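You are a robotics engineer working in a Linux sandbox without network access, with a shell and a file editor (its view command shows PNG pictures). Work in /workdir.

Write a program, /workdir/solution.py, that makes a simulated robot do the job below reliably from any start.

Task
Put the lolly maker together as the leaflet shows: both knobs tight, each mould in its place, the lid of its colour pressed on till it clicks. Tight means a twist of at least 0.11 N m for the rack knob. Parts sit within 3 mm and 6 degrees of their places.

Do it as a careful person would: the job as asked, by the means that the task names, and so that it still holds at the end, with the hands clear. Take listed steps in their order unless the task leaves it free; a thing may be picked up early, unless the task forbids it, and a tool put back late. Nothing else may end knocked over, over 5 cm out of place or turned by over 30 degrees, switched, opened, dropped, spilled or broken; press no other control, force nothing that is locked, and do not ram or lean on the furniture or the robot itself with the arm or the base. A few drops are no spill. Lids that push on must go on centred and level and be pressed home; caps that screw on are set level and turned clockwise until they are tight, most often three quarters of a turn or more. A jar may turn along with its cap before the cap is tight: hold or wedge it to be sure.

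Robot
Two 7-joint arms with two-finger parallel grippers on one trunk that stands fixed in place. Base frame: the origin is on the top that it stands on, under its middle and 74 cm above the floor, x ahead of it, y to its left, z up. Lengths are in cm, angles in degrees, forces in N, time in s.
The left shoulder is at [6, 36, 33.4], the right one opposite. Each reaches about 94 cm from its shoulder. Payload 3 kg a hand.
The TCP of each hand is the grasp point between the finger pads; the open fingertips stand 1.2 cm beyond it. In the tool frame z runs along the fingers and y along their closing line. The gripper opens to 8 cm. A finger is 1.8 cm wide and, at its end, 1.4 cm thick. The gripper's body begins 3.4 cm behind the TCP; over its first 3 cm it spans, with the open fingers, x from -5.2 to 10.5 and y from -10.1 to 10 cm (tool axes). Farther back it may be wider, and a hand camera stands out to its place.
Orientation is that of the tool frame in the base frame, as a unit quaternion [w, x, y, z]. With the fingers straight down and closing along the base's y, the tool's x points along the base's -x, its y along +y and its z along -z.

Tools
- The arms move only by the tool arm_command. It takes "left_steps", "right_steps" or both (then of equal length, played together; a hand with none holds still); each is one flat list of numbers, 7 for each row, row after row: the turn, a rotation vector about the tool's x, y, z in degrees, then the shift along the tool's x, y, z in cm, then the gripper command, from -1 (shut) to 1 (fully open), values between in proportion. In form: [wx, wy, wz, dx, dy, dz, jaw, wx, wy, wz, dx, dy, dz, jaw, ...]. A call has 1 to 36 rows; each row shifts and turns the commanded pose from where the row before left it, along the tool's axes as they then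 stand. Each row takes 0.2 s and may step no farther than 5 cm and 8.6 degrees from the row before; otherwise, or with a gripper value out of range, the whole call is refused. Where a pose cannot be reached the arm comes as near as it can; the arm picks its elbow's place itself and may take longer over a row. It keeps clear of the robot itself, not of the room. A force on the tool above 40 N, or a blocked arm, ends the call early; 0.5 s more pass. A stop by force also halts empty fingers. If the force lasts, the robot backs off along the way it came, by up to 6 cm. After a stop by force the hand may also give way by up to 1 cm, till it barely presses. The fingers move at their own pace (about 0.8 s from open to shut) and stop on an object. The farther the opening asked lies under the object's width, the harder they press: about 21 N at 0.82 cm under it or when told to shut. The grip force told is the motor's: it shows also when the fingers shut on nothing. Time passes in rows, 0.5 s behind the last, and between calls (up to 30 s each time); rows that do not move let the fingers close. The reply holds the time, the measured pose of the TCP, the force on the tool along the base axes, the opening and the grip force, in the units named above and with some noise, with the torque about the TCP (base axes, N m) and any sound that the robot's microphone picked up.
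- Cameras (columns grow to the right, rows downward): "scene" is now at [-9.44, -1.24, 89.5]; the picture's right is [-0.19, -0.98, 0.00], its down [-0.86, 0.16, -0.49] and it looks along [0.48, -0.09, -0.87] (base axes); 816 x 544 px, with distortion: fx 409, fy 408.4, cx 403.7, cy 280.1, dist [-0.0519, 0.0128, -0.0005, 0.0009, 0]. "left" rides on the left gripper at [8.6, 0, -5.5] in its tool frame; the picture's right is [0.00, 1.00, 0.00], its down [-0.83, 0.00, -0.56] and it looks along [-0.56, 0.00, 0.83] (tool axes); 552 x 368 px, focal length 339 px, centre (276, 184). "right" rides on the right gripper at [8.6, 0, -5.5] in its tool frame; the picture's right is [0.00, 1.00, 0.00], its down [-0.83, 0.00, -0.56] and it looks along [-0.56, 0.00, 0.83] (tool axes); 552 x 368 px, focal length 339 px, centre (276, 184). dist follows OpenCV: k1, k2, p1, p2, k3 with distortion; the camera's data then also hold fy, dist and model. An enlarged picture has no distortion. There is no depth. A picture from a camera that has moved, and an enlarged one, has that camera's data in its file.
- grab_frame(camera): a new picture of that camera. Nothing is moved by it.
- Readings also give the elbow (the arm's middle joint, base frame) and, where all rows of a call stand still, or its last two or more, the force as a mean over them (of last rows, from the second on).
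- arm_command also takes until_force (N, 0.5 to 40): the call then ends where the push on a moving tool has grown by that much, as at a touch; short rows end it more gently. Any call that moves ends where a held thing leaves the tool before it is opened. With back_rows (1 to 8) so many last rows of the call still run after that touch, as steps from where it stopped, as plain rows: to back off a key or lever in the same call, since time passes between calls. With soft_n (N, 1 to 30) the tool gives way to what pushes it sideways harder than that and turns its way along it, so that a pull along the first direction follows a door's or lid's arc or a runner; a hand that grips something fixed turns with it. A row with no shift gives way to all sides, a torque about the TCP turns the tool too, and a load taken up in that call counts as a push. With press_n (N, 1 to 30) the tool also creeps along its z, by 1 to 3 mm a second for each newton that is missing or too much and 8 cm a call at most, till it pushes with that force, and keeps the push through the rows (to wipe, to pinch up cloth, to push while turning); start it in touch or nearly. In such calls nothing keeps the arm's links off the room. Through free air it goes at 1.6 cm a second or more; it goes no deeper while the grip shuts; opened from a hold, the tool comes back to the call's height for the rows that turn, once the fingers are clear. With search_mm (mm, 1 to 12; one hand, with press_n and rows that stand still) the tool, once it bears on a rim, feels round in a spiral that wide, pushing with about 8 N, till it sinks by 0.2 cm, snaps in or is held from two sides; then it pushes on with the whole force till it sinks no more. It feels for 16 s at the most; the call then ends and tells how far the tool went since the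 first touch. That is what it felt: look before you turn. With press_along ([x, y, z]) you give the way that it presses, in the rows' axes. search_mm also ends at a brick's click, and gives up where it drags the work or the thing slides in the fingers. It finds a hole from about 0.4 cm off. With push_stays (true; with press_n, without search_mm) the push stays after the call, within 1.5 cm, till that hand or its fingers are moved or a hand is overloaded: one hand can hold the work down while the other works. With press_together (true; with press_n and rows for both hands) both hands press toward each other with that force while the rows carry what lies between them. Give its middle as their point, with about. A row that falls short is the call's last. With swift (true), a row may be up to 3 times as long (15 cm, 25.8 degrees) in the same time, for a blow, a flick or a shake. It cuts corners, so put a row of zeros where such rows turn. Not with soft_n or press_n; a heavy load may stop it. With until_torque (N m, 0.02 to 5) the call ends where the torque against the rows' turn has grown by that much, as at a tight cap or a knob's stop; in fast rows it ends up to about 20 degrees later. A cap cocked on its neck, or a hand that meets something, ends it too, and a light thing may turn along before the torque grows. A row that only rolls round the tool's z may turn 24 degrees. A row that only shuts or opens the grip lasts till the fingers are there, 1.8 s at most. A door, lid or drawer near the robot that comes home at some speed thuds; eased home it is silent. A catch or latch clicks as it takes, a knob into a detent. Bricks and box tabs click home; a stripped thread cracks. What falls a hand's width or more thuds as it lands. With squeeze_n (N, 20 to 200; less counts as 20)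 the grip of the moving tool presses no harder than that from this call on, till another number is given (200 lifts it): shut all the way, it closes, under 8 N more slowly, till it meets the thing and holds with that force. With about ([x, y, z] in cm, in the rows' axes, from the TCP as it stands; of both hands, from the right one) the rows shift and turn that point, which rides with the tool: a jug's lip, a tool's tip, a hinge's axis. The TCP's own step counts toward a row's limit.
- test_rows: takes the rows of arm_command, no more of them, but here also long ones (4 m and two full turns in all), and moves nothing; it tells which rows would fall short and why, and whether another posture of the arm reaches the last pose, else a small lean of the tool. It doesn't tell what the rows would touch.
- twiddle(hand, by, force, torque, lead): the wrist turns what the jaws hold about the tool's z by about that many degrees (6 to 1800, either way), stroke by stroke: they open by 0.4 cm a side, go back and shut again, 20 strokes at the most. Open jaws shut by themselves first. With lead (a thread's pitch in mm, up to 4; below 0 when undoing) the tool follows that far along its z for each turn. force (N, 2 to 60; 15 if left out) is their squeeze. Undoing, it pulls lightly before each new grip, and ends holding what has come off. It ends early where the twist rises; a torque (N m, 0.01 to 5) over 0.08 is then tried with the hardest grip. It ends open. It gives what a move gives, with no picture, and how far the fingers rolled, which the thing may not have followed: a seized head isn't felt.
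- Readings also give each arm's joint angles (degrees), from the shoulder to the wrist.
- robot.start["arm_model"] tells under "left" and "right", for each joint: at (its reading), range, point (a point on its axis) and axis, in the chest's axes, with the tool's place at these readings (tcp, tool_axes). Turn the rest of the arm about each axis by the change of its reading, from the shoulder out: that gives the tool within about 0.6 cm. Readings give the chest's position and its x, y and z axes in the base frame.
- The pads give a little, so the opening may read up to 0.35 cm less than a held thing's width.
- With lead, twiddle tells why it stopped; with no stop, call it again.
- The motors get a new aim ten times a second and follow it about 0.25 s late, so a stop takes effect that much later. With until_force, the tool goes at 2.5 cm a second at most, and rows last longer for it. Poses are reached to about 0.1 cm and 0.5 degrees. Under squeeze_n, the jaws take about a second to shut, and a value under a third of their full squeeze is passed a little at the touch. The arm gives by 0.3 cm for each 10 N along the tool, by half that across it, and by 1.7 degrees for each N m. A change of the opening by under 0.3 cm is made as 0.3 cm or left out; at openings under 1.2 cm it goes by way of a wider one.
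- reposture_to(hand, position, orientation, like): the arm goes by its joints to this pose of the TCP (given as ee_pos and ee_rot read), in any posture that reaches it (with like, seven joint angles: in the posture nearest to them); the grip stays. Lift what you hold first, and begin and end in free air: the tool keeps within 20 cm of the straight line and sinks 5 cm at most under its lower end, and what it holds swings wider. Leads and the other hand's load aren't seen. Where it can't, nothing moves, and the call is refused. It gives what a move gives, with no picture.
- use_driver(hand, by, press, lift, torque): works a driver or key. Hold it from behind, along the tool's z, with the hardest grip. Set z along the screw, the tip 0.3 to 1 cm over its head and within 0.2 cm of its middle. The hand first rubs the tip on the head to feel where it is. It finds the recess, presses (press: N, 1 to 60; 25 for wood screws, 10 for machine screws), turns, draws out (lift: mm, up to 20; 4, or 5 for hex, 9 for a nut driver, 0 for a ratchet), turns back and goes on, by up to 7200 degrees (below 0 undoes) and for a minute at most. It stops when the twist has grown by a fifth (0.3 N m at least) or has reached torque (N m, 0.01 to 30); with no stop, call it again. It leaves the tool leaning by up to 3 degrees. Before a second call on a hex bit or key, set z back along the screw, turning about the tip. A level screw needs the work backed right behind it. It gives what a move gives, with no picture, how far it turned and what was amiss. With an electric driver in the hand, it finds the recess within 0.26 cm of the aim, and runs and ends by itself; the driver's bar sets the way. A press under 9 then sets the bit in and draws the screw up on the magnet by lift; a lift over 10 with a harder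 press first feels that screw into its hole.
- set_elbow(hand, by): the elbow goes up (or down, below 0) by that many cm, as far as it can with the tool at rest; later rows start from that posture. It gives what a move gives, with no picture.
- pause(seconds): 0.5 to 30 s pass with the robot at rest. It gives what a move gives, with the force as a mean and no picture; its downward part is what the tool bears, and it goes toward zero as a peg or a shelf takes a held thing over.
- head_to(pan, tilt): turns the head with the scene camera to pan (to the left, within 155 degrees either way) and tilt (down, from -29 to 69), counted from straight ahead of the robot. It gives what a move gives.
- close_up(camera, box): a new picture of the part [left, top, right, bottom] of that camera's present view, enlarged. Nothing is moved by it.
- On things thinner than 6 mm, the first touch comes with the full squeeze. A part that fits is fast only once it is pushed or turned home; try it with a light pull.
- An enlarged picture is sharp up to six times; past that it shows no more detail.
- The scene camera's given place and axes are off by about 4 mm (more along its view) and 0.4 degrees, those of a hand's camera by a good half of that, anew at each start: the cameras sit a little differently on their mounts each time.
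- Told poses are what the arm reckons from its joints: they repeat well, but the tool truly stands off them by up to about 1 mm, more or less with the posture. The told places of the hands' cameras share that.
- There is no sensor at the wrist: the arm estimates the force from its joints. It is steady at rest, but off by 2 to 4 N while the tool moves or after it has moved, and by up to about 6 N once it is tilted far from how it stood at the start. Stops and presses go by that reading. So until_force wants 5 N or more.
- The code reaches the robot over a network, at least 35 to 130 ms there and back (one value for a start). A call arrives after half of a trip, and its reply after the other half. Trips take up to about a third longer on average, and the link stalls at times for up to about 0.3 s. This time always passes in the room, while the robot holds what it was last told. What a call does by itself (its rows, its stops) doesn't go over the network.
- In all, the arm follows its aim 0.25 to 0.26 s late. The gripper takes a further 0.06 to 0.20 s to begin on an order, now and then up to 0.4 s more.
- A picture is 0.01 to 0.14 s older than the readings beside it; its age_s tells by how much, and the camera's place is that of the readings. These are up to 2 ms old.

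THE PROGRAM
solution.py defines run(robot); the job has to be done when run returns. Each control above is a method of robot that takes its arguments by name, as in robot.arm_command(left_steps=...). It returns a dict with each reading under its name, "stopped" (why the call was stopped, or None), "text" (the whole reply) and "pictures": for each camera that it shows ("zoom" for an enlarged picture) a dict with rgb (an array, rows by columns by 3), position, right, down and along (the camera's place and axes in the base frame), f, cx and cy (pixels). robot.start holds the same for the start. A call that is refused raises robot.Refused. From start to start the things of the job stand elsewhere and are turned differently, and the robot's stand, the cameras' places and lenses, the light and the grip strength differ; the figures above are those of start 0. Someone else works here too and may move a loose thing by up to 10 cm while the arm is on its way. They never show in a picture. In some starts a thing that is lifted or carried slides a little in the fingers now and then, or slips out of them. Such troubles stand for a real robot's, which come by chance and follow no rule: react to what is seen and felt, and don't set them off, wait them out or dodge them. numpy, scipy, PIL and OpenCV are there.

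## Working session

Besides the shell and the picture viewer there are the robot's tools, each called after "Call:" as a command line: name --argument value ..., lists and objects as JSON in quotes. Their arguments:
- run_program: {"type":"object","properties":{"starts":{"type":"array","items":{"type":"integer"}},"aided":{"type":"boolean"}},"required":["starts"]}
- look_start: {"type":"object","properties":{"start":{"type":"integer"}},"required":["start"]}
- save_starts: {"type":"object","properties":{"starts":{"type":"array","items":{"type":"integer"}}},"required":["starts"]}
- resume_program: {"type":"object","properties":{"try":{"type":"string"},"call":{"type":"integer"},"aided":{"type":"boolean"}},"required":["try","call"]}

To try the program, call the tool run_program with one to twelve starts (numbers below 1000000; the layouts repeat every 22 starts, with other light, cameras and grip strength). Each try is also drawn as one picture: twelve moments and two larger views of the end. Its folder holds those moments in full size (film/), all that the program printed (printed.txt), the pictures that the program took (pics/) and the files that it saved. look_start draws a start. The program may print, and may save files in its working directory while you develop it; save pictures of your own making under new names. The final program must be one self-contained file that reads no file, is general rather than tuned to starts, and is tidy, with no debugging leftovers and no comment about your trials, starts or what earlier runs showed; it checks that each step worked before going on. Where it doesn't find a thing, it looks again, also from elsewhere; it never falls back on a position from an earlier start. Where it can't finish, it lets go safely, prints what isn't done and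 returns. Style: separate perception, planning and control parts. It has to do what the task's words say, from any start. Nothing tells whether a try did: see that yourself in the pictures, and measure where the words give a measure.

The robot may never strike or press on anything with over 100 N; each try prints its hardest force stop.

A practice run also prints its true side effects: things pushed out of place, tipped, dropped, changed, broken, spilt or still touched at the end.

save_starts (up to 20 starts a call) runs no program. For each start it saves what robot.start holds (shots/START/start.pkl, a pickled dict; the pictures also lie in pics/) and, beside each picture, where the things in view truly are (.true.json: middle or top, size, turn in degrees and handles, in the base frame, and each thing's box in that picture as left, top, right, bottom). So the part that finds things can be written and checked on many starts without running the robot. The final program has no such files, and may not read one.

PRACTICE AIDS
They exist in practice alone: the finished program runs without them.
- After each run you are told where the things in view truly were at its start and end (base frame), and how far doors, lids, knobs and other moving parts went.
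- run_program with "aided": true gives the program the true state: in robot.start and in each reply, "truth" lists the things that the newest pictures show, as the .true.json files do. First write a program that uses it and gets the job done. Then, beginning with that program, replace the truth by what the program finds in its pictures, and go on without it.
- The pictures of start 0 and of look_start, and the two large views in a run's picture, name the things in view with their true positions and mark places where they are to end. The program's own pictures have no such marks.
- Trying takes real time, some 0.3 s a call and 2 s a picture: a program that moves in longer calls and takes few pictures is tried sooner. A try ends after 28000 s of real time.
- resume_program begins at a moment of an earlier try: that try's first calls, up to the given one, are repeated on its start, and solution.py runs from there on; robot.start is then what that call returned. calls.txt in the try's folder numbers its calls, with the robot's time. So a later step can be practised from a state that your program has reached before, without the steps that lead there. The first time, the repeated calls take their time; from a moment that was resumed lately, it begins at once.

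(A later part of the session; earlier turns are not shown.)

```bash
cd /workdir && cat src/50_job.py src/30_control.py src/32_motion.py
```

```text
# ======================================================================
# The job: the leaflet's steps
# ======================================================================

@dataclass(eq=False)
class Step:
    kind: str
    colour: str
    seat: Pose      # in the stand's frame
    name: str
    failures: int = 0
    shunned: list = field(default_factory=list)    # the tool poses of grips that came to nothing

    def takes(self, thing):
        return (thing.kind, thing.colour) == (self.kind, self.colour)


def leaflet_steps(plan):
    places = [f"{row} {column}" for row in ("back", "front") for column in ("left", "middle", "right")]
    steps = [Step("rack", "blue", Pose((0, 0, POST_TOP)), "the rack")]
    steps += [Step("knob", "blue", Pose((*stud, RACK_TOP)), f"the {side} knob")
              for stud, side in zip(STUDS, ("left", "right"))]
    for kind, z in (("mould", PLATE_TOP), ("lid", PLATE_TOP + MOULD_HEIGHT)):
        steps += [Step(kind, colour, Pose((*seat, z)), f"the {colour} {kind} at the {place}")
                  for colour, seat, place in zip(plan, SEATS, places)]
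    return steps


class Job:
    PATIENCE = 10    # failures allowed in one step

    def __init__(self, robot):
        self.arms, self.world = Arms(robot), World()
        self.motion = Motion(self.arms, self.world)
        self.scout, self.planner = Scout(Eyes(self.arms), self.motion), Planner(self.motion)
        self.handler = Handler(self.scout, self.planner)
        self.steps, self.doubtful = [], None

    def left_to_do(self):
        seated = [self.world.seated(step.kind, step.seat) for step in self.steps]
        return [step for step, thing in zip(self.steps, seated) if not (thing and thing.fast)]

    def run(self):
        self.scout.get_bearings()
        self.steps = leaflet_steps(self.scout.plan)
        self.survey()
        for _ in range(3):
            if not self.work_through():
                return
            _TAG[0] = "audit"  #DEV
            self.survey([self.world.stand.centre + 5 * Z])
            log("AUDIT", [step.name for step in self.left_to_do()])  #DEV

    def work_through(self):
        """Does the steps that are left, in their order; False if there are none, or if one keeps failing."""
        if not self.left_to_do():
            return False
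        while self.left_to_do():
            step = self.left_to_do()[0]
            log("STEP", step.name)  #DEV
            try:
                self.work_on(step)
            except MISHAPS as trouble:
                print(f"Trouble with {step.name}: {trouble}.")
                log("TROUBLE", trouble, "" if isinstance(trouble, Trouble) else __import__("traceback").format_exc())  #DEV
                step.failures += 1
                if step.failures > self.PATIENCE:
                    return False
                self.recover(step)
        return True

    def work_on(self, step):
        """Takes one step a stage further."""
        world, handler = self.world, self.handler
        seated, self.motion.leeway = world.seated(step.kind, step.seat), 0.0
        if world.held:
            self.deliver(step, next(iter(world.held)))
        elif seated:
            self.doubtful = world.on_stand(seated).centre
            (handler.screw if step.kind == "knob" else handler.reseat)(seated)
        else:
            self.fetch(step)

    def picks(self, step, things):
        """The ways to pick up a part for a step, or else something that is in the way: (thing, reach, seat)."""
        world, planner = self.world, self.planner

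        def ways_to(candidates, seat):
            reaches = [(thing, planner.pick(thing, seat, step.shunned), seat) for thing in candidates]
            return [choice for choice in reaches if choice[1]]

        strays = ways_to([thing for thing in world.loose if world.is_on_stand(thing) and thing not in things], None)
        direct = strays or ways_to(things, step.seat)
        cost = min((reach.cost for _, reach, _ in direct), default=np.inf)
        if strays or cost < AWKWARD:
            return direct
        return ways_to([other for thing in things for other in planner.in_the_way(thing, cost - 1.5)], None) or direct

    def fetch(self, step):
        """Makes the easiest of the picks for a step."""
        world = self.world
        things = [thing for thing in world.loose if step.takes(thing)]
        self.doubtful = things[0].centre if things else None
        for self.motion.leeway in (0.0, 1.2, 2.4):
            choices = self.picks(step, things)
            if choices:
                break
        else:
            raise Trouble(f"no {step.kind} for it is to be {'got at' if things else 'found'}")
        thing, reach, seat = min(choices, key=lambda choice: choice[1].cost - 30 * world.is_on_stand(choice[0]))
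        if thing.kind == "rack" and seat:
            self.doubtful = world.stand.centre
            self.handler.sight_stand(thing, reach, seat)
        self.doubtful = thing.centre
        try:
            hand = self.handler.pick(thing, reach, seat, step.shunned)
        except Trouble:
            step.shunned.append(reach.tool)
            raise
        self.doubtful = None
        if seat is None:
            self.put_aside(step, hand)

    def deliver(self, step, hand):
        """Brings a held thing to its place, by way of the other hand or of the table if its grip asks for that."""
        handler, held = self.handler, self.world.held[hand]
        use = handler.grips[hand].use if step.takes(held) else MOVE
        self.doubtful = self.world.stand.pose(step.seat.p)
        if not ((use == PLACE and handler.place(hand, step.seat)) or (use == PASS and handler.pass_over(hand))):
            self.put_aside(step, hand)

    def put_aside(self, step, hand):
        step.failures += 1
        thing = self.handler.set_down(hand)
        if thing.kind == "knob" and thing.pose.tilt > 170:    # looking round would not show which way up it is
            self.world.loose.append(thing)
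        else:
            self.survey([thing.centre])
        if step.failures > self.PATIENCE:
            raise Trouble("the parts have been moved about too often")

    def clear_hands(self):
        for hand in HANDS:
            try:
                self.handler.clear(hand)
            except Trouble as trouble:
                print(f"While clearing the hands: {trouble}.")

    def survey(self, doubtful=(), thorough=False):
        """Looks round, and notes any loose part that turns out to sit in its place."""
        world = self.world
        self.scout.survey(doubtful, thorough)
        for step, thing in itertools.product(self.steps, list(world.loose)):
            off = (world.stand.pose @ step.seat).local(thing.pose.p)
            if (step.takes(thing) and not world.seated(step.kind, step.seat) and thing.pose.tilt < 8
                    and norm(off[:2]) < 0.4 and abs(off[2]) < SLACK[step.kind] + 0.15):
                world.loose.remove(thing)
                world.mounted.append(Thing(step.kind, step.colour, step.seat, fast=step.kind in ("rack", "mould")))

    def recover(self, step):
        self.clear_hands()
        lost = not any(map(step.takes, [*self.world.loose, *self.world.held.values()])) and step.failures > 1
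        try:
            self.survey([] if self.doubtful is None else [self.doubtful], lost)
        except MISHAPS as trouble:
            print(f"While looking round: {trouble}.")
            log("TROUBLE looking", trouble, "" if isinstance(trouble, Trouble) else __import__("traceback").format_exc())  #DEV

    def finish(self):
        """Puts down whatever is still held and takes the hands well clear."""
        self.clear_hands()
        for hand in HANDS:
            try:
                if hand in self.world.held:
                    self.handler.set_down(hand)
                self.motion.park(hand)
            except Trouble as trouble:
                print(f"While finishing: {trouble}.")


def run(robot):
    job = Job(robot)
    _begin(robot, job)  #DEV
    try:
        job.run()
    except MISHAPS as trouble:
        print(f"Giving up: {trouble}.")
        log("GIVING UP", __import__("traceback").format_exc())  #DEV
    job.finish()
    left = [step.name for step in job.left_to_do()] if job.steps else ["the whole job"]
    print(f"Not done: {', '.join(left)}." if left else "The lolly maker is put together.")


# ======================================================================
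# Control
# ======================================================================

def other_hand(hand):
    return HANDS[1 - HANDS.index(hand)]


class Arms:
    """Moves the two arms and keeps their latest readings."""

    def __init__(self, robot):
        self.robot, self.reply = robot, robot.start
        chest = vec(*robot.start["chest position"])
        self.chains = {hand: Chain(robot.start["arm_model"][hand], chest) for hand in HANDS}
        self.clicks = 0
        self.jaw = {hand: min(self.gap(hand) / 4 - 1, 1.0) for hand in HANDS}

    def pose(self, hand):
        w, x, y, z = self.reply[f"{hand}_ee_rot"]
        return Pose(self.reply[f"{hand}_ee_pos"], Rotation.from_quat((x, y, z, w)).as_matrix())

    def joints(self, hand):
        return vec(*self.reply[f"{hand}_joint angles"])

    def gap(self, hand):
        return self.reply[f"{hand}_finger_gap"]

    def force(self, hand):
        return vec(*self.reply[f"{hand}_contact_force"])

    def call(self, name, **arguments):
        """Runs one control and returns why it stopped early, if it did."""
        try:
            reply = getattr(self.robot, name)(**arguments)
        except self.robot.Refused as refusal:
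            raise Trouble(f"{name} was refused: {refusal}") from None
        self.reply = reply
        self.clicks += any(sound in str(reply.get("heard")) for sound in ("snap", "click"))
        _T[0] = reply["t"]; _extra = {k: v for k, v in reply.items() if k not in self.robot.start and not any(w in k for w in ("joints allow", "truth", "mean", "stopped", "stops so far"))}  #DEV
        if reply["stopped"] or _extra: log("   ", name, "STOP" if reply["stopped"] else "", (reply["stopped"] or "").split(";")[0], _extra or "")  #DEV
        return reply["stopped"]

    def rows_to(self, hand, goal, step, start=None, turn_step=6.0):
        """Rows along the straight line from the start, or the present pose, to the goal."""
        start = start or self.pose(hand)
        whole_turn, whole_shift = rotvec(start.R.T @ goal.R), goal.p - start.p
        count = int(max(1, np.ceil(norm(whole_shift) / step), np.ceil(norm(whole_turn) / turn_step)))
        return [[*(whole_turn / count), *(whole_shift / count @ start.R @ turn(whole_turn, k / count)), self.jaw[hand]]
                for k in range(count)]

    def would_meet_itself(self, hand, goal):
        """Asks the robot whether the arm's own links bar it from a tool pose, in whatever posture."""
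        steps = [float(value) for row in self.rows_to(hand, goal, 100, turn_step=100) for value in row]
        text = self.robot.test_rows(**{f"{hand}_steps": steps})["text"]
        log("    test", hand, goal.p, goal.axis, text[27:230])  #DEV
        return "no clear posture" in text and "other arm" not in text

    def still_rows(self, hand, count):
        return [[0, 0, 0, 0, 0, 0, self.jaw[hand]]] * count

    def rest(self, hand):
        return self.play(hand, self.still_rows(hand, 1))

    def press(self, hand, force, **options):
        """Presses straight down."""
        down = -Z @ self.pose(hand).R
        return self.play(hand, self.still_rows(hand, 6), press_n=force, press_along=down.tolist(), **options)

    def play(self, hand, rows, **options):
        for first in range(0, len(rows), 36):
            steps = [float(value) for row in rows[first:first + 36] for value in row]
            stopped = self.call("arm_command", **{f"{hand}_steps": steps}, **options)
            if stopped:
                return stopped
        return None

    def move(self, hand, goal, step=2.0, **options):
        return self.play(hand, self.rows_to(hand, goal, step), **options)

    def rolled(self, hand):
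        """How far the wrist has rolled, about the tool's z, from the middle of its range."""
        chain = self.chains[hand]
        return (self.joints(hand) - (chain.low + chain.high) / 2)[6] * np.sign(chain.axes[6] @ chain.tool.axis)

    def roll(self, hand, degrees):
        count = int(abs(degrees) / 23) + 1
        return self.play(hand, [[0, 0, degrees / count, 0, 0, 0, self.jaw[hand]]] * count)

    def trace(self, hand, poses, step=2.0):
        legs = itertools.pairwise([self.pose(hand), *poses])
        return self.play(hand, [row for start, goal in legs for row in self.rows_to(hand, goal, step, start)])

    def settle(self, hand, goal, within=0.04, degrees=0.2):
        """Trims the pose with small moves until it is the goal."""
        for _ in range(4):
            pose = self.pose(hand)
            if norm(goal.p - pose.p) < within and norm(rotvec(pose.R.T @ goal.R)) < degrees:
                break
            self.play(hand, self.rows_to(hand, goal, 1.0) + self.still_rows(hand, 1))

    def set_gap(self, hand, gap):
        self.jaw[hand] = float(np.clip(gap / 4 - 1, -1, 1))
        self.rest(hand)

    def take_posture(self, hand, q):
        """Goes by the joints, in pieces short enough to keep to the straight way between two postures."""
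        chain, start = self.chains[hand], self.joints(hand)
        pieces = int(np.max(np.abs(q - start) / (35, 30, 45, 35, 60, 45, 120))) + 1
        for before, via in itertools.pairwise(np.linspace(start, q, pieces + 1)):
            pose = chain.pose(via)
            x, y, z, w = Rotation.from_matrix(pose.R).as_quat().tolist()
            try:
                stopped = self.call("reposture_to", hand=hand, position=pose.p.tolist(), orientation=[w, x, y, z],
                                    like=via.tolist())
            except Trouble:
                log("    reposture refused", self.joints(hand), via, str(__import__("sys").exc_info()[1])[-110:])  #DEV
                stopped = self.trace(hand, [chain.pose(step) for step in np.linspace(before, via, 4)[1:]])
            if np.abs(self.joints(hand) - via).max() > 15: log("    posture differs", via, self.joints(hand))  #DEV
            if stopped:
                return stopped
        return None


class Motion:
    """Takes the arms round the things on the table."""

    PARKED = vec(-30, -15, 0, 105, 0, 88, -20)

    def __init__(self, arms, world):
        self.arms, self.world = arms, world
        self.barred = {hand: [] for hand in HANDS}    # the postures that an arm has failed to get to
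        self.leeway = 0.0    # how much nearer than usual the hands may come to the arms' feet

    def space(self, hand, other_q=None, load=None):
        """The room for one arm, with the other one where it is or at other_q."""
        other, chains, world = other_hand(hand), self.arms.chains, self.world
        other_q = self.arms.joints(other) if other_q is None else other_q
        things = world.others()
        if other in world.held:
            things.append(world.held[other].at(chains[other].pose(other_q) @ world.held[other].pose))
        return Space(chains[hand], solids_of(things) + world.keep_out, world.ceiling, chains[other], other_q,
                     load or world.held.get(hand), self.barred[hand], self.leeway)

    def check_grip(self, hand):
        if hand in self.world.held and self.arms.gap(hand) < EMPTY:
            raise Trouble(f"the {self.world.held.pop(hand)} slipped out of the {hand} hand")

    def move(self, hand, goal, step, **options):
        """Goes straight to a tool pose and returns why it stopped early; a blocked arm is not tried that way again."""
        stopped = self.arms.move(hand, goal, step, **options)
        self.check_grip(hand)
        if stopped and "blocked" in stopped:
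            self.barred[hand].append(self.arms.joints(hand))
            raise Trouble(f"the {hand} arm is blocked")
        return stopped

    def go(self, hand, q):
        """Moves one arm to a posture."""
        arms, failure = self.arms, "does not arrive"
        goal = arms.chains[hand].pose(q)
        for _ in range(3):
            path = self.space(hand).path(arms.joints(hand), q)
            if path is None:
                failure = "finds no way"
                break
            stopped = next(filter(None, (arms.take_posture(hand, via) for via in path)), None)
            self.check_grip(hand)
            if stopped and ("force" in stopped or "blocked" in stopped):
                failure = "met something on its way"
                break
            pose = arms.pose(hand)
            if norm(pose.p - goal.p) < 0.7 and norm(rotvec(pose.R.T @ goal.R)) < 3:
                return
        self.barred[hand].append(q)
        raise Trouble(f"the {hand} arm {failure}")

    def park(self, hand):
        if np.abs(self.arms.joints(hand) - self.PARKED).max() > 8:
            self.go(hand, self.PARKED)

    def choices(self, hand, poses, costs):
        """The cost and posture of each way to any of the tool poses, the cheapest first, with the other arm parked."""
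        index, q, effort = self.space(hand, self.PARKED).postures(poses, self.arms.joints(hand))
        easy = self.arms.chains[hand].margin(q) > 6
        return sorted(zip((np.take(costs, index) + effort)[easy], q[easy]), key=lambda choice: choice[0])
```

```bash
cd /workdir && cat src/40_scout.py
```

```text
# ======================================================================
# The job: looking round
# ======================================================================

class Scout:
    """Moves the cameras about and keeps the world up to date."""

    def __init__(self, eyes, motion):
        self.eyes, self.motion, self.arms, self.world = eyes, motion, motion.arms, motion.world
        self.plan = None

    def look_from(self, hand, poses, costs, at=None, width=None):
        """A view from the easiest of the tool poses, as a list that is empty if none can be reached."""
        self.motion.park(other_hand(hand))
        for _, q in self.motion.choices(hand, poses, costs)[:8:3]:
            try:
                self.motion.go(hand, q)
            except Trouble as trouble:
                print(f"Looking from elsewhere: {trouble}.")
                continue
            self.arms.rest(hand)
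            return [self.eyes.look(hand, at, width)]
        return []

    def handiest(self, point, distance):
        def cost(hand):
            choices = self.motion.choices(hand, *viewpoints(point, distance, [], solids_of(self.world.standing)))
            return (choices[0][0] if choices else 99) + 200 * (hand in self.world.held)
        return min(HANDS, key=cost)

    def look_round(self, point, distance, count, earlier=(), hand=None):
        """Views of a point from different sides."""
        hand, views = hand or self.handiest(point, distance), []
        for _ in range(count):
            poses, costs = viewpoints(point, distance, [*earlier, *views], solids_of(self.world.standing))
            views += self.look_from(hand, poses, costs)
        return views

    def look_over(self, spots, distance, count, earlier=()):
        spots = [spot + 2.5 * Z for spot in spots]
        order = sorted(((self.handiest(spot, distance), spot) for spot in spots),
                       key=lambda entry: (entry[0], entry[1][1]))
        return [view for hand, spot in order
                for view in self.look_round(spot, distance, count, views_of(spot, earlier), hand)]

    def overview(self):
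        for hand in HANDS:
            self.motion.park(hand)
        return self.eyes.look("scene")

    def get_bearings(self):
        """Finds the table, the leaflet and the stand, calibrates the cameras and reads the leaflet."""
        world = self.world
        _TAG[0] = "wide"  #DEV
        views = [self.overview()]
        world.table = Table(views[0])
        guess = find_large("leaflet", views, world.table)
        if guess:
            views += self.look_round((guess.thing.pose @ LEAFLET_FACE)((0, LEAFLET_SIZE[1] / 2, 0)), 50, 2)
        for spacing in (None, 30):
            if spacing:
                views += self.look_over(world.table.grid(spacing, 8), 52, 1)
            leaflet = find_large("leaflet", views, world.table)
            stand = leaflet and find_large("stand", views, world.table, [leaflet.thing])
            if stand and stand.good and leaflet.support > 0.35:
                break
        if not stand:
            raise Trouble("the leaflet or the stand is not to be found")
        log("leaflet", leaflet.thing.pose.p, leaflet.thing.pose.yaw, leaflet.support, "stand", stand.thing.pose.p, stand.thing.pose.yaw, stand.support)  #DEV
        world.leaflet, world.stand, world.ceiling = leaflet.thing, stand.thing, CLUTTER_TOP
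        world.keep_out = [*world.table.beyond(world.leaflet.pose.R[:, 1]), LEAFLET_GUARD.moved(world.leaflet.pose)]
        _TAG[0] = "cal"  #DEV
        views = self.calibrate("left") + self.calibrate("right")
        self.calibrate_scene()
        _TAG[0] = "leaflet"  #DEV
        self.find_front(views)
        self.read_leaflet()

    def calibrate(self, hand):
        """Learns how a hand's camera sits on its mount, from views of the stand on several sides."""
        world, camera = self.world, self.eyes.cameras[hand]
        for _ in range(3):
            middle, yaw = world.stand.pose.p, world.stand.pose.yaw
            views = []
            for heading, elevation, distance, aside in ((45, 56, 28, 9), (45, 56, 28, -9), (110, 50, 28, 0),
                                                        (200, 80, 36, 0), (290, 54, 27, 0)):
                target = middle + aside * direction(yaw + 135)
                poses = [viewing(target, yaw + heading + more, elevation, distance + farther)
                         for more in (0, -20, 20) for farther in (0, 4, 8)]
                views += self.look_from(hand, poses, np.arange(len(poses)) * 0.7, middle, 36)
            found = fit(world.stand, views, (3, 3, 0.05, 0.05, 0.05, 40), (1.2, 0.8, 0.5, 0.3, 0.2, 0.12, 0.1),
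                        learn=camera)
            log("calibrated", hand, len(views), found.thing.pose.p, found.thing.pose.yaw, found.support, camera.mount.p, rotvec(camera.mount.R))  #DEV
            if found.support > 0.8 and len(views) > 3:
                self.put_stand(found.thing.pose)
                camera.slack = 0.07
                return views
            camera.mount = Pose()
            self.find_stand([self.overview()])
        return views

    def calibrate_scene(self):
        self.overview()
        view, stand = self.eyes.look("scene", self.world.stand.centre, 40), self.world.stand
        found = fit(stand, [view], (0.03,) * 6, (2.6, 1.8, 1.2, 0.8, 0.5, 0.3, 0.2), learn=view.camera)
        log("scene", view.camera.mount.p, rotvec(view.camera.mount.R), found.support)  #DEV
        if found.good:
            view.camera.slack = 0.25
        else:
            view.camera.mount = Pose()

    def put_stand(self, pose):
        """Notes where the stand is; its front is taken to face much as before."""
        before = self.world.stand.pose.yaw
        self.world.stand = self.world.stand.at(flat_pose(*pose.p[:2], 0, before + (pose.yaw - before + 90) % 180 - 90))

    def fit_stand(self, views):
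        world = self.world
        held = [world.in_hand(hand, self.arms.pose(hand)) for hand in world.held]
        found = fit(world.stand, views, (0.6, 0.6, 0.02, 0.01, 0.01, 3), around=world.loose + held,
                    attached=world.mounted)
        log("  stand", found.thing.pose.p - world.stand.pose.p, found.thing.pose.yaw - world.stand.pose.yaw, "sup", found.support, found.seen)  #DEV
        return found

    def check_stand(self, view):
        """Corrects the stand's place from a hand's view; if that is blocked, the scene camera tells if it has moved."""
        stand, found = self.world.stand, self.fit_stand([view])
        if found.seen > 0.1:
            moved = found.support < min(0.1 + found.seen, 0.4)
            if not moved:
                self.put_stand(found.thing.pose)
        else:
            found = self.fit_stand([self.eyes.look("scene", stand.centre, 40)])
            moved = found.seen > 0.2 and (found.support < 0.3 or norm(found.thing.centre - stand.centre) > 0.6)
        if moved:
            raise Trouble("the stand is not where it was")

    def find_stand(self, views):
        """Finds the stand, wherever it has got to."""
        world = self.world
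        found = self.fit_stand(views_of(world.stand.centre, views))
        if found.support < 0.5:
            kind, height = ("rack", POST_TOP) if world.has_rack else ("stand", 0.0)
            found = find_large(kind, views, world.table, [world.leaflet], (height,))
        if found:
            self.put_stand(found.thing.pose)

    def find_front(self, views):
        """Turns the stand's frame so that its front, the side with the blue stripe, faces along -y."""
        world = self.world
        side = stripe_side(world.stand, views)
        for hand, heading in itertools.product(HANDS, (90, 270)):
            if side:
                break
            middle, yaw = world.stand.pose.p, world.stand.pose.yaw
            poses = [viewing(middle, yaw + heading, 38, distance) for distance in (28, 34, 40)]
            views += self.look_from(hand, poses, (0, 1, 2), middle, 28)
            side = stripe_side(world.stand, views)
        if not side:
            side = -np.sign(world.leaflet.pose.R[:, 1] @ world.stand.pose.R[:, 1])
            print("The stand's stripe does not show; its front is taken to face the way the leaflet does.")
        if side > 0:
            world.stand = world.stand.at(world.stand.pose @ flat_pose(0, 0, 0, 180))

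    def read_leaflet(self):
        world = self.world
        left, right, bottom, top = PLAN_PANEL
        for hand, distance in itertools.product(HANDS[::-1], (36, 46)):
            panel = (world.leaflet.pose @ LEAFLET_FACE)(((left + right) / 2, (bottom + top) / 2, 0))
            ways = [(aside, elevation) for aside in (0, -25, 25) for elevation in (45, 55, 65)]
            poses = [viewing(panel, world.leaflet.pose.yaw + 90 + aside, elevation, distance)
                     for aside, elevation in ways]
            for view in self.look_from(hand, poses, np.arange(len(ways)) * 0.2):
                found = fit(world.leaflet, [view], (1, 1, 0.02, 0.01, 0.01, 2), (1.2, 0.8, 0.5, 0.3))
                self.plan = read_plan(self.eyes.look(hand, panel, 24), found.thing)
                log("plan", self.plan, found.support, found.thing.pose.p, found.thing.pose.yaw)  #DEV
                if self.plan:
                    return
        raise Trouble("the leaflet cannot be read")

    def missing(self):
        """How many of the job's things are not accounted for."""
        wanted = {("rack", None): 1, ("knob", None): len(STUDS)}
        wanted.update({(kind, colour): self.plan.count(colour) for kind in ("mould", "lid") for colour in COLOURS})
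        return sum(max(number - self.world.count(*key), 0) for key, number in wanted.items())

    def lacks_knob_on_rack(self):
        """Whether a knob is missing that might be on the rack, where its colour does not give it away."""
        return self.world.has_rack and self.world.count("knob") < len(STUDS)

    def survey(self, doubtful=(), thorough=False):
        """Looks at the doubtful places and wherever something new shows; if thorough, all over the table too."""
        world = self.world
        _TAG[0] = "survey"  #DEV
        views = [view for point in doubtful for view in self.look_round(point, 24, 2)]
        wide = self.overview()
        places = coloured_places(wide, world.table, world.others())
        extent = np.vstack([places, world.stand.centre, *(thing.centre for thing in world.loose)])
        scene = self.eyes.look("scene", (extent.min(0) + extent.max(0)) / 2, 1.1 * norm(np.ptp(extent, axis=0)) + 20)
        views = [scene] + views + self.look_over(spots_covering(places, 12), 32, 2, views)
        self.take_stock(views)
        for sweep in (False, True, False)[:3 if thorough else 1]:
            if self.missing():
                if sweep:
                    spots = spots_covering(unseen_places(views, world.table, world.standing), 13)
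                else:
                    places = np.vstack([coloured_places(view, world.table, world.others()) for view in views])
                    spots = spots_covering(places, 9)[:4] + [world.stand.centre] * self.lacks_knob_on_rack()
                log("missing", self.missing(), "sweep", sweep, np.array(spots))  #DEV
                views += self.look_over(spots, 38 if sweep else 26, 1 if sweep else 2, views)
                self.take_stock(views)

    def take_stock(self, views):
        """Renews the world from views of the table."""
        world = self.world
        self.find_stand(views)
        self.find_fixtures(views)
        world.mounted = [thing for thing in world.mounted if not is_gone(world.on_stand(thing), views, world.standing)]
        racks = [thing for thing in world.loose if thing.kind == "rack"]
        remembered = [thing for thing in world.loose
                      if thing not in racks and not (thing.kind == "knob" and world.is_on_stand(thing))]
        world.loose = []
        if not world.count("rack"):
            world.loose += find_rack(views, world.table, world.leaflet) or racks
        world.loose += find_parts(views, world.table, world.others(), remembered)
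        for knob in knobs_on_rack(world.stand, views) if self.lacks_knob_on_rack() else ():
            if all(norm(knob.centre - other.centre) > 2 for other in world.others() if other.kind == "knob"):
                world.loose.append(knob)
        for t in world.fixtures + world.loose: log("  stock", t, t.centre, "tilt", t.pose.tilt, "head", heading_of(t.pose.axis) if t.pose.tilt > 10 else t.pose.yaw)  #DEV
        log("mounted", len(world.mounted), "loose", len(world.loose))  #DEV

    def find_fixtures(self, views):
        """Finds the lids' holders on their tray, and the other tray; what the views show badly stays as it was."""
        world, fixtures = self.world, []
        for k, kind in enumerate(("holders", "tray")):
            found = find_large(kind, views, world.table, [world.leaflet, *fixtures])
            before = world.fixtures[2 * k:2 * k + 1]
            if found and not (before and (not found.good or norm(found.thing.centre - before[0].centre) < 1.5)):
                before = [found.thing]
            for thing in before:
                fixtures += [thing, *(other.at(thing.pose) for other in ATTACHED.get(kind, ()))]
        world.fixtures = fixtures

    def confirm(self, thing, hand, strict):
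        """Looks at a loose thing from the hand that is about to take it, and returns it as it is now known."""
        world = self.world
        _TAG[0] = "confirm"  #DEV
        view = self.eyes.look(hand, thing.centre, 34 if thing.kind == "rack" else 18)
        around = world.others(thing)
        alone = fit(thing, [view], (0.5, 0.5, 0.5, 5, 5, 5), around=around)
        shift = norm(np.cross(alone.thing.centre - thing.centre, unit(thing.centre - view.pose.p)))
        log("  confirm", thing, thing.centre, "shift", shift, "sup", alone.support, alone.seen, "share", explained(thing, [view], [evidence(view, thing.colour)])[1])  #DEV
        if is_gone(alone.thing, [view]) or (strict and alone.seen > 0.25 and (shift > 0.6 or alone.support < 0.45)):
            raise Trouble(f"the {thing} is not where it was")
        found = refine(thing, [view, *thing.views], around, (0.5, 0.5, 0.5, 8, 8, 8))
        log("     joint", found.thing.centre, "tilt", found.thing.pose.tilt, "sup", found.support)  #DEV
        if found.support < 0.3:
            return thing
        world.loose[world.loose.index(thing)] = found.thing
        return found.thing

    def check_held(self, hand, views):
        """Corrects how the thing lies in the hand."""
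        world, tool = self.world, self.arms.pose(hand)
        thing = world.in_hand(hand, tool)
        found = find_held(thing, tool, views, world.others())
        log("  held", tool.local(found.thing.centre) - tool.local(thing.centre), rotvec(tool.R.T @ found.thing.pose.R @ thing.pose.R.T @ tool.R), "sup", found.support, found.seen, "gap", self.arms.gap(hand))  #DEV
        if found.support > 0.4:
            world.held[hand] = thing.at(tool.inverse() @ found.thing.pose)

    def check_seated(self, thing, hand):
        """Looks at a thing of the stand from a hand above it, and returns how high over its place it is."""
        world = self.world
        _TAG[0] = "seated"  #DEV
        view = self.eyes.look(hand)
        self.check_stand(view)
        expected = world.on_stand(thing)
        around = world.loose + [world.stand] + [world.on_stand(other) for other in world.mounted if other is not thing]
        freedom = (0.3, 0.3, 1, 3, 3, 3) if thing.kind == "rack" else UPRIGHT_ON_STAND
        found = best_fit(fit(expected.at(expected.pose.shifted(height * Z)), [view], freedom, around=around)
                         for height in ((0, THREAD_START) if thing.kind == "knob" else (0,)))
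        log("  seated", thing, found.thing.centre - expected.centre, "tilt", found.thing.pose.tilt, "sup", found.support, found.seen)  #DEV
        if is_gone(found.thing, [view]) or (found.seen > 0.2 and found.support < 0.3) or found.thing.pose.tilt > 3:
            raise Trouble(f"the {thing} does not sit in its place")
        return found.thing.centre[2] - expected.centre[2]

    def is_lifted(self, mould, hand):
        """Whether a mould has come up with the lid that the hand has lifted."""
        _TAG[0] = "lifted"  #DEV
        lid = self.world.in_hand(hand, self.arms.pose(hand))
        return not shows_mouth(self.world.on_stand(mould), lid, self.eyes.look(hand))
```

```bash
cd /workdir && grep -n "def find_held" -A62 src/12_search.py; grep -n "SMALL_SLIPS\|SLIPS" src/*.py; cat t53.py; python t53.py 2>&1 | tail -40
```

```text
422:def find_held(thing, tool, views, around):
423-    """Fits a thing that is held at the tool: between the pads it can slide and swing, and the thin rack can tip.
424-
425-    The farther a fit lies from the grip, the better it has to be.
426-    """
427-    def best_from(poses, play):
428-        fits, hinge = [], tool.R[:, 1]
429-        for pose, roll in itertools.product(poses, (0, 90) if thing.kind == "lid" else (0,)):
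430-            across = unit(np.cross(hinge, pose.axis + 0.01 * tool.axis))
431-            fits.append(fit(thing.at(pose @ flat_pose(0, 0, 0, roll)), views, play, (0.6, 0.4, 0.25, 0.15, 0.1), around,
432-                            axes=np.column_stack([across, hinge, np.cross(across, hinge)])))
433-        return max(fits, key=lambda found: found.sureness)
434-
435-    def slipped(down, swung, tipped=0):
436-        return tool.shifted(-down * Z) @ Pose(R=turn(Y, swung) @ turn(X, tipped)) @ tool.inverse() @ thing.pose
437-
438-    play = (PLAY if len(views) == 1 else WIDE_PLAY)[thing.kind]
439-    best = best_from([thing.pose], play)
440-    if best.support < 0.75 and best.seen > 0.08:
441-        found = best_from([slipped(*slip) for slip in SMALL_SLIPS], play)
442-        best = found if found.sureness > max(0.65, best.support + 0.2) else best
443-    if best.sureness < 0.65 and thing.kind != "knob":
444-        starts = ([slipped(0.2, swung, tipped) for swung in range(-20, 21, 10) for tipped in range(-20, 21, 10)]
445-                  if thing.kind == "rack" else [thing.pose, *slid_poses(thing, tool, views, around)])
446-        found = best_from(starts, WIDE_PLAY[thing.kind])
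447-        best = found if found.sureness > max(0.85, best.sureness + 0.3) and found.seen > 0.2 else best
448-    return best
449-
450-
451-def shows_mouth(mould, lid, view):
452-    """Whether the bright rim and dark inside of a mould show at its place, under a lid that is held over it."""
453-    rim = view.project(mould.pose(circle(1.55, MOULD_HEIGHT, 60)))
454-    inward = unit(rim.mean(0) - rim)
455-    free = sample(unaccounted(view, [lid]), rim[None])[0] > 0
456-    found = find_edges(view, "bright", rim[free], inward[free], 0.25 * view.scale(mould.centre))[1]
457-    log("  mouth?", free.sum(), found.mean())  #DEV
458-    return bool(found.mean() > 0.65)
459-
460-
461-PLAN_PANEL = (5.5, 21.0, 0.0, 9.0)
462-
463-
464-def read_plan(view, leaflet):
465-    """The colour for each seat, from the leaflet's drawing of the finished maker from above; or None."""
466-    left, right, bottom, top = PLAN_PANEL
467-    step = 0.05
468-    panel = np.stack(np.meshgrid(np.arange(left, right, step), np.arange(bottom, top, step), [0.0]), -1)[:, :, 0]
469-    uv = view.project((leaflet.pose @ LEAFLET_FACE)(panel))
470-    discs = []
471-    for colour in COLOURS:
472-        patch = ndimage.binary_fill_holes((view.read(colour, uv) > 0.5) & view.shows(uv))
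473-        patch = cv2.morphologyEx(patch.astype(np.uint8), cv2.MORPH_OPEN, np.ones((9, 9), np.uint8))
474-        _, _, stats, middles = cv2.connectedComponentsWithStats(patch)
475-        discs += [(*(middle * step), colour) for stat, middle in zip(stats[1:], middles[1:])
476-                  if 1.4 < stat[cv2.CC_STAT_AREA] * step ** 2 < 5.0 and stat[2:4].max() * step < 2.7]
477-    discs.sort(key=lambda disc: -disc[1])
478-    rows = [sorted(discs[:3]), sorted(discs[3:])]
479-    if len(discs) != len(SEATS) or any(np.ptp([disc[1] for disc in row]) > 1.0 for row in rows):
480-        return None
481-    return [disc[2] for row in rows for disc in row]
482-
483-
484-def stripe_side(stand, views):
src/12_search.py:419:SMALL_SLIPS = ((0.6, 0), (0, 18), (0, -18), (0.4, 40), (0.4, -40))    # cm down, degrees swung
src/12_search.py:441:        found = best_from([slipped(*slip) for slip in SMALL_SLIPS], play)
import re,glob,numpy as np,collections
rows=[]
for f in sorted(glob.glob('runs/04[0239]*/log.txt')+glob.glob('runs/03[56]*/log.txt')):
    L=open(f).read().splitlines()
    for i,l in enumerate(L):
        m=re.search(r'\[(\d+)\] +closed (\w+) gap ([\d.]+) for 1.45',l)
        if not m: continue
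        H=[];click=0;pre=[x for x in L[max(0,i-8):i] if ' pick ' in x or ' pass ' in x]
        for x in L[i+1:i+45]:
            h=re.search(r'held (\[[^\]]*\]) (\[[^\]]*\]) sup ([\d.]+) ([\d.]+) gap ([\d.]+)',x)
            if h: H.append((eval(h[1]),float(h[3]),float(h[5])))
            if 'snap' in x: click=1
            if 'seated' in x or 'TROUBLE' in x or 'set down' in x: break
        rows.append((f.split('/')[1],int(m[1]),float(m[3]),pre[-1].split()[1] if pre else 'reseat',H,click))
print(collections.Counter((r[3],r[2]) for r in rows).most_common())
for r in rows:
    d=np.cumsum([h[0] for h in r[4]],0) if r[4] else np.zeros((1,3))
    if r[3]!='reseat' and (r[2]<1.43 or np.abs(d).max()>0.3 or not r[5]): print(r[0],r[1],r[2],r[3],'click',r[5],[(round(x[0],2),round(x[2],2),h[1],h[2]) for x,h in zip(d.tolist(),r[4])])
[(('pass', 1.48), 35), (('pick', 1.48), 32), (('pick', 1.4), 20), (('pass', 1.47), 17), (('pass', 1.49), 14), (('pick', 1.49), 13), (('pick', 1.47), 13), (('pick', 1.43), 8), (('pick', 1.46), 6), (('pick', 1.5), 5), (('pass', 1.46), 4), (('pick', 1.44), 4), (('pick', 1.45), 4), (('reseat', 1.42), 3), (('reseat', 1.4), 3), (('pick', 1.38), 2), (('pick', 1.39), 2), (('pass', 1.5), 2), (('pick', 1.42), 2), (('reseat', 1.49), 1), (('pick', 1.32), 1), (('reseat', 1.48), 1), (('reseat', 1.43), 1), (('pass', 1.4), 1), (('pick', 1.41), 1), (('pick', 1.36), 1), (('pass', 1.33), 1), (('reseat', 1.47), 1)]
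035_start130 1239 1.4 pick click 1 [(-0.18, 0.08, 0.96, 1.4), (-0.23, 0.17, 0.96, 1.43), (-0.09, 0.06, 0.95, 1.48)]
035_start130 1279 1.38 pick click 1 [(-0.09, -0.08, 0.84, 1.38), (-0.13, -0.04, 0.86, 1.38), (-0.09, -0.01, 1.0, 1.48)]
035_start133 1219 1.4 pick click 1 [(-0.25, 0.1, 0.97, 1.4), (-0.32, 0.22, 0.99, 1.4), (-0.17, 0.3, 1.0, 1.48)]
035_start134 1127 1.39 pick click 1 [(-0.14, 0.24, 0.97, 1.43), (-0.25, 0.3, 0.97, 1.43), (-0.06, 0.21, 1.0, 1.46)]
035_start145 1090 1.4 pick click 0 [(-0.17, 0.1, 0.92, 1.4), (-0.36, 0.42, 0.95, 1.4), (-0.2, 0.33, 0.93, 1.49)]
040_start200 1441 1.39 pick click 1 [(-0.08, 0.17, 0.98, 1.45), (-0.09, 0.2, 0.99, 1.45), (0.02, 0.12, 1.0, 1.47)]
040_start203 1243 1.4 pick click 1 [(-0.05, 0.03, 1.0, 1.44), (-0.1, 0.06, 1.0, 1.44), (-0.02, 0.0, 1.0, 1.48)]
040_start210 979 1.48 pick click 1 [(0.08, -0.26, 0.95, 1.48), (0.09, -0.31, 1.0, 1.48), (0.06, -0.21, 0.91, 1.48)]
040_start210 1179 1.32 pick click 1 [(-0.33, 0.3, 0.98, 1.4), (-0.47, 0.45, 1.0, 1.4), (-0.27, 0.52, 0.93, 1.48)]
040_start217 990 1.4 pick click 1 [(-0.33, 0.41, 0.99, 1.4), (-0.46, 0.6, 0.96, 1.4), (-0.29, 0.6, 0.42, 1.48)]
042_start220 1026 1.4 pick click 0 [(-0.13, -0.11, 0.99, 1.4), (-0.19, 0.11, 0.99, 1.4), (-0.08, 0.05, 1.0, 1.48)]
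042_start226 994 1.4 pick click 1 [(-0.12, 0.02, 0.89, 1.4), (-0.27, 0.28, 0.95, 1.4), (-0.09, 0.14, 0.96, 1.48)]
042_start226 1076 1.4 pick click 0 [(-0.25, 0.21, 0.95, 1.4), (-0.37, 0.44, 0.99, 1.4), (-0.19, 0.39, 0.94, 1.47)]
042_start231 1403 1.4 pick click 1 [(-0.0, -0.07, 0.97, 1.46), (0.04, -0.1, 1.0, 1.46), (0.01, -0.08, 1.0, 1.46)]
042_start234 1264 1.48 pick click 1 [(-0.0, -0.18, 0.95, 1.48), (-0.02, -0.33, 0.99, 1.48), (-0.08, -0.27, 1.0, 1.48)]
042_start234 1461 1.42 pick click 1 [(-0.16, 0.06, 0.99, 1.42), (-0.2, 0.06, 0.99, 1.42), (-0.07, 0.05, 1.0, 1.47)]
043_start221 1040 1.4 pick click 1 [(-0.26, 0.26, 1.0, 1.4), (-0.29, 0.3, 0.99, 1.44), (-0.14, 0.21, 1.0, 1.48)]
043_start221 1082 1.48 pick click 1 [(-0.01, -0.16, 0.72, 1.48), (0.07, -0.3, 0.72, 1.48), (0.07, -0.27, 1.0, 1.48)]
043_start221 1201 1.4 pick click 1 [(0.03, -0.04, 0.97, 1.48), (0.01, -0.14, 1.0, 1.48), (0.02, -0.12, 1.0, 1.48)]
043_start228 1080 1.4 pick click 1 [(-0.22, 0.16, 0.92, 1.4), (-0.45, 0.3, 0.99, 1.4), (-0.26, 0.19, 1.0, 1.49)]
043_start228 1123 1.4 pick click 0 [(-0.29, 0.19, 0.91, 1.4), (-0.56, 0.51, 1.0, 1.4), (-0.46, 0.44, 0.67, 1.49)]
043_start233 970 1.4 pick click 1 [(-0.13, 0.05, 0.94, 1.4), (-0.32, 0.32, 0.98, 1.4), (-0.07, 0.12, 0.96, 1.48)]
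043_start233 1353 1.4 pass click 1 [(-0.09, -0.09, 1.0, 1.48), (-0.08, -0.02, 0.92, 1.48)]
043_start235 1093 1.42 pick click 1 [(0.01, -0.16, 1.0, 1.48), (0.13, -0.23, 1.0, 1.48), (0.12, -0.17, 1.0, 1.48)]
043_start235 1177 1.4 pick click 0 [(-0.23, 0.19, 0.88, 1.4), (-0.6, 0.64, 0.99, 1.4), (-0.45, 0.55, 0.59, 1.48)]
043_start235 1377 1.48 pick click 1 [(0.0, -0.15, 0.9, 1.48), (0.02, -0.27, 1.0, 1.48), (0.0, -0.31, 1.0, 1.48)]
043_start237 1026 1.41 pick click 1 [(-0.14, 0.13, 0.98, 1.44), (-0.19, 0.06, 0.99, 1.44), (-0.13, -0.03, 1.0, 1.48)]
049_start222 1185 1.43 pick click 1 [(-0.28, 0.35, 0.97, 1.43), (-0.48, 0.55, 0.92, 1.43), (-0.25, 0.41, 0.86, 1.49)]
049_start232 1063 1.4 pick click 0 [(-0.41, 0.4, 0.96, 1.4), (-0.53, 0.55, 0.99, 1.4), (-0.41, 0.44, 0.59, 1.48)]
049_start232 1247 1.4 pick click 1 [(-0.06, -0.13, 0.95, 1.48), (-0.1, -0.1, 0.98, 1.48), (-0.05, -0.17, 1.0, 1.48)]
049_start236 1138 1.38 pick click 0 [(-0.13, 0.16, 0.89, 1.38), (-0.44, 0.62, 1.0, 1.37), (-0.3, 0.73, 0.45, 1.48)]
049_start236 1286 1.4 pick click 1 [(-0.15, 0.21, 0.96, 1.43), (-0.18, 0.21, 0.97, 1.43), (-0.03, 0.06, 1.0, 1.47)]
049_start238 1137 1.36 pick click 0 [(-0.32, 0.5, 0.99, 1.36), (-0.55, 0.79, 0.92, 1.36), (0.39, 0.41, 0.71, 1.47)]
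049_start238 1290 1.33 pass click 1 [(-0.19, 0.26, 0.83, 1.36), (-0.11, 0.24, 0.96, 1.47)]
049_start238 1478 1.47 pass click 0 []
049_start239 1039 1.4 pick click 0 [(-0.3, 0.15, 0.96, 1.4), (-0.41, 0.33, 1.0, 1.4), (-0.26, 0.39, 1.0, 1.47)]
049_start240 708 1.49 pick click 0 [(0.02, -0.07, 0.99, 1.49)]
049_start240 1462 1.43 pick click 1 [(-0.14, 0.17, 0.93, 1.43), (-0.19, 0.45, 1.0, 1.43), (-0.06, 0.34, 1.0, 1.46)]
049_start240 1650 1.4 pick click 1 [(0.02, -0.17, 0.98, 1.49), (0.0, -0.17, 1.0, 1.49), (-0.02, -0.12, 1.0, 1.49)]
```

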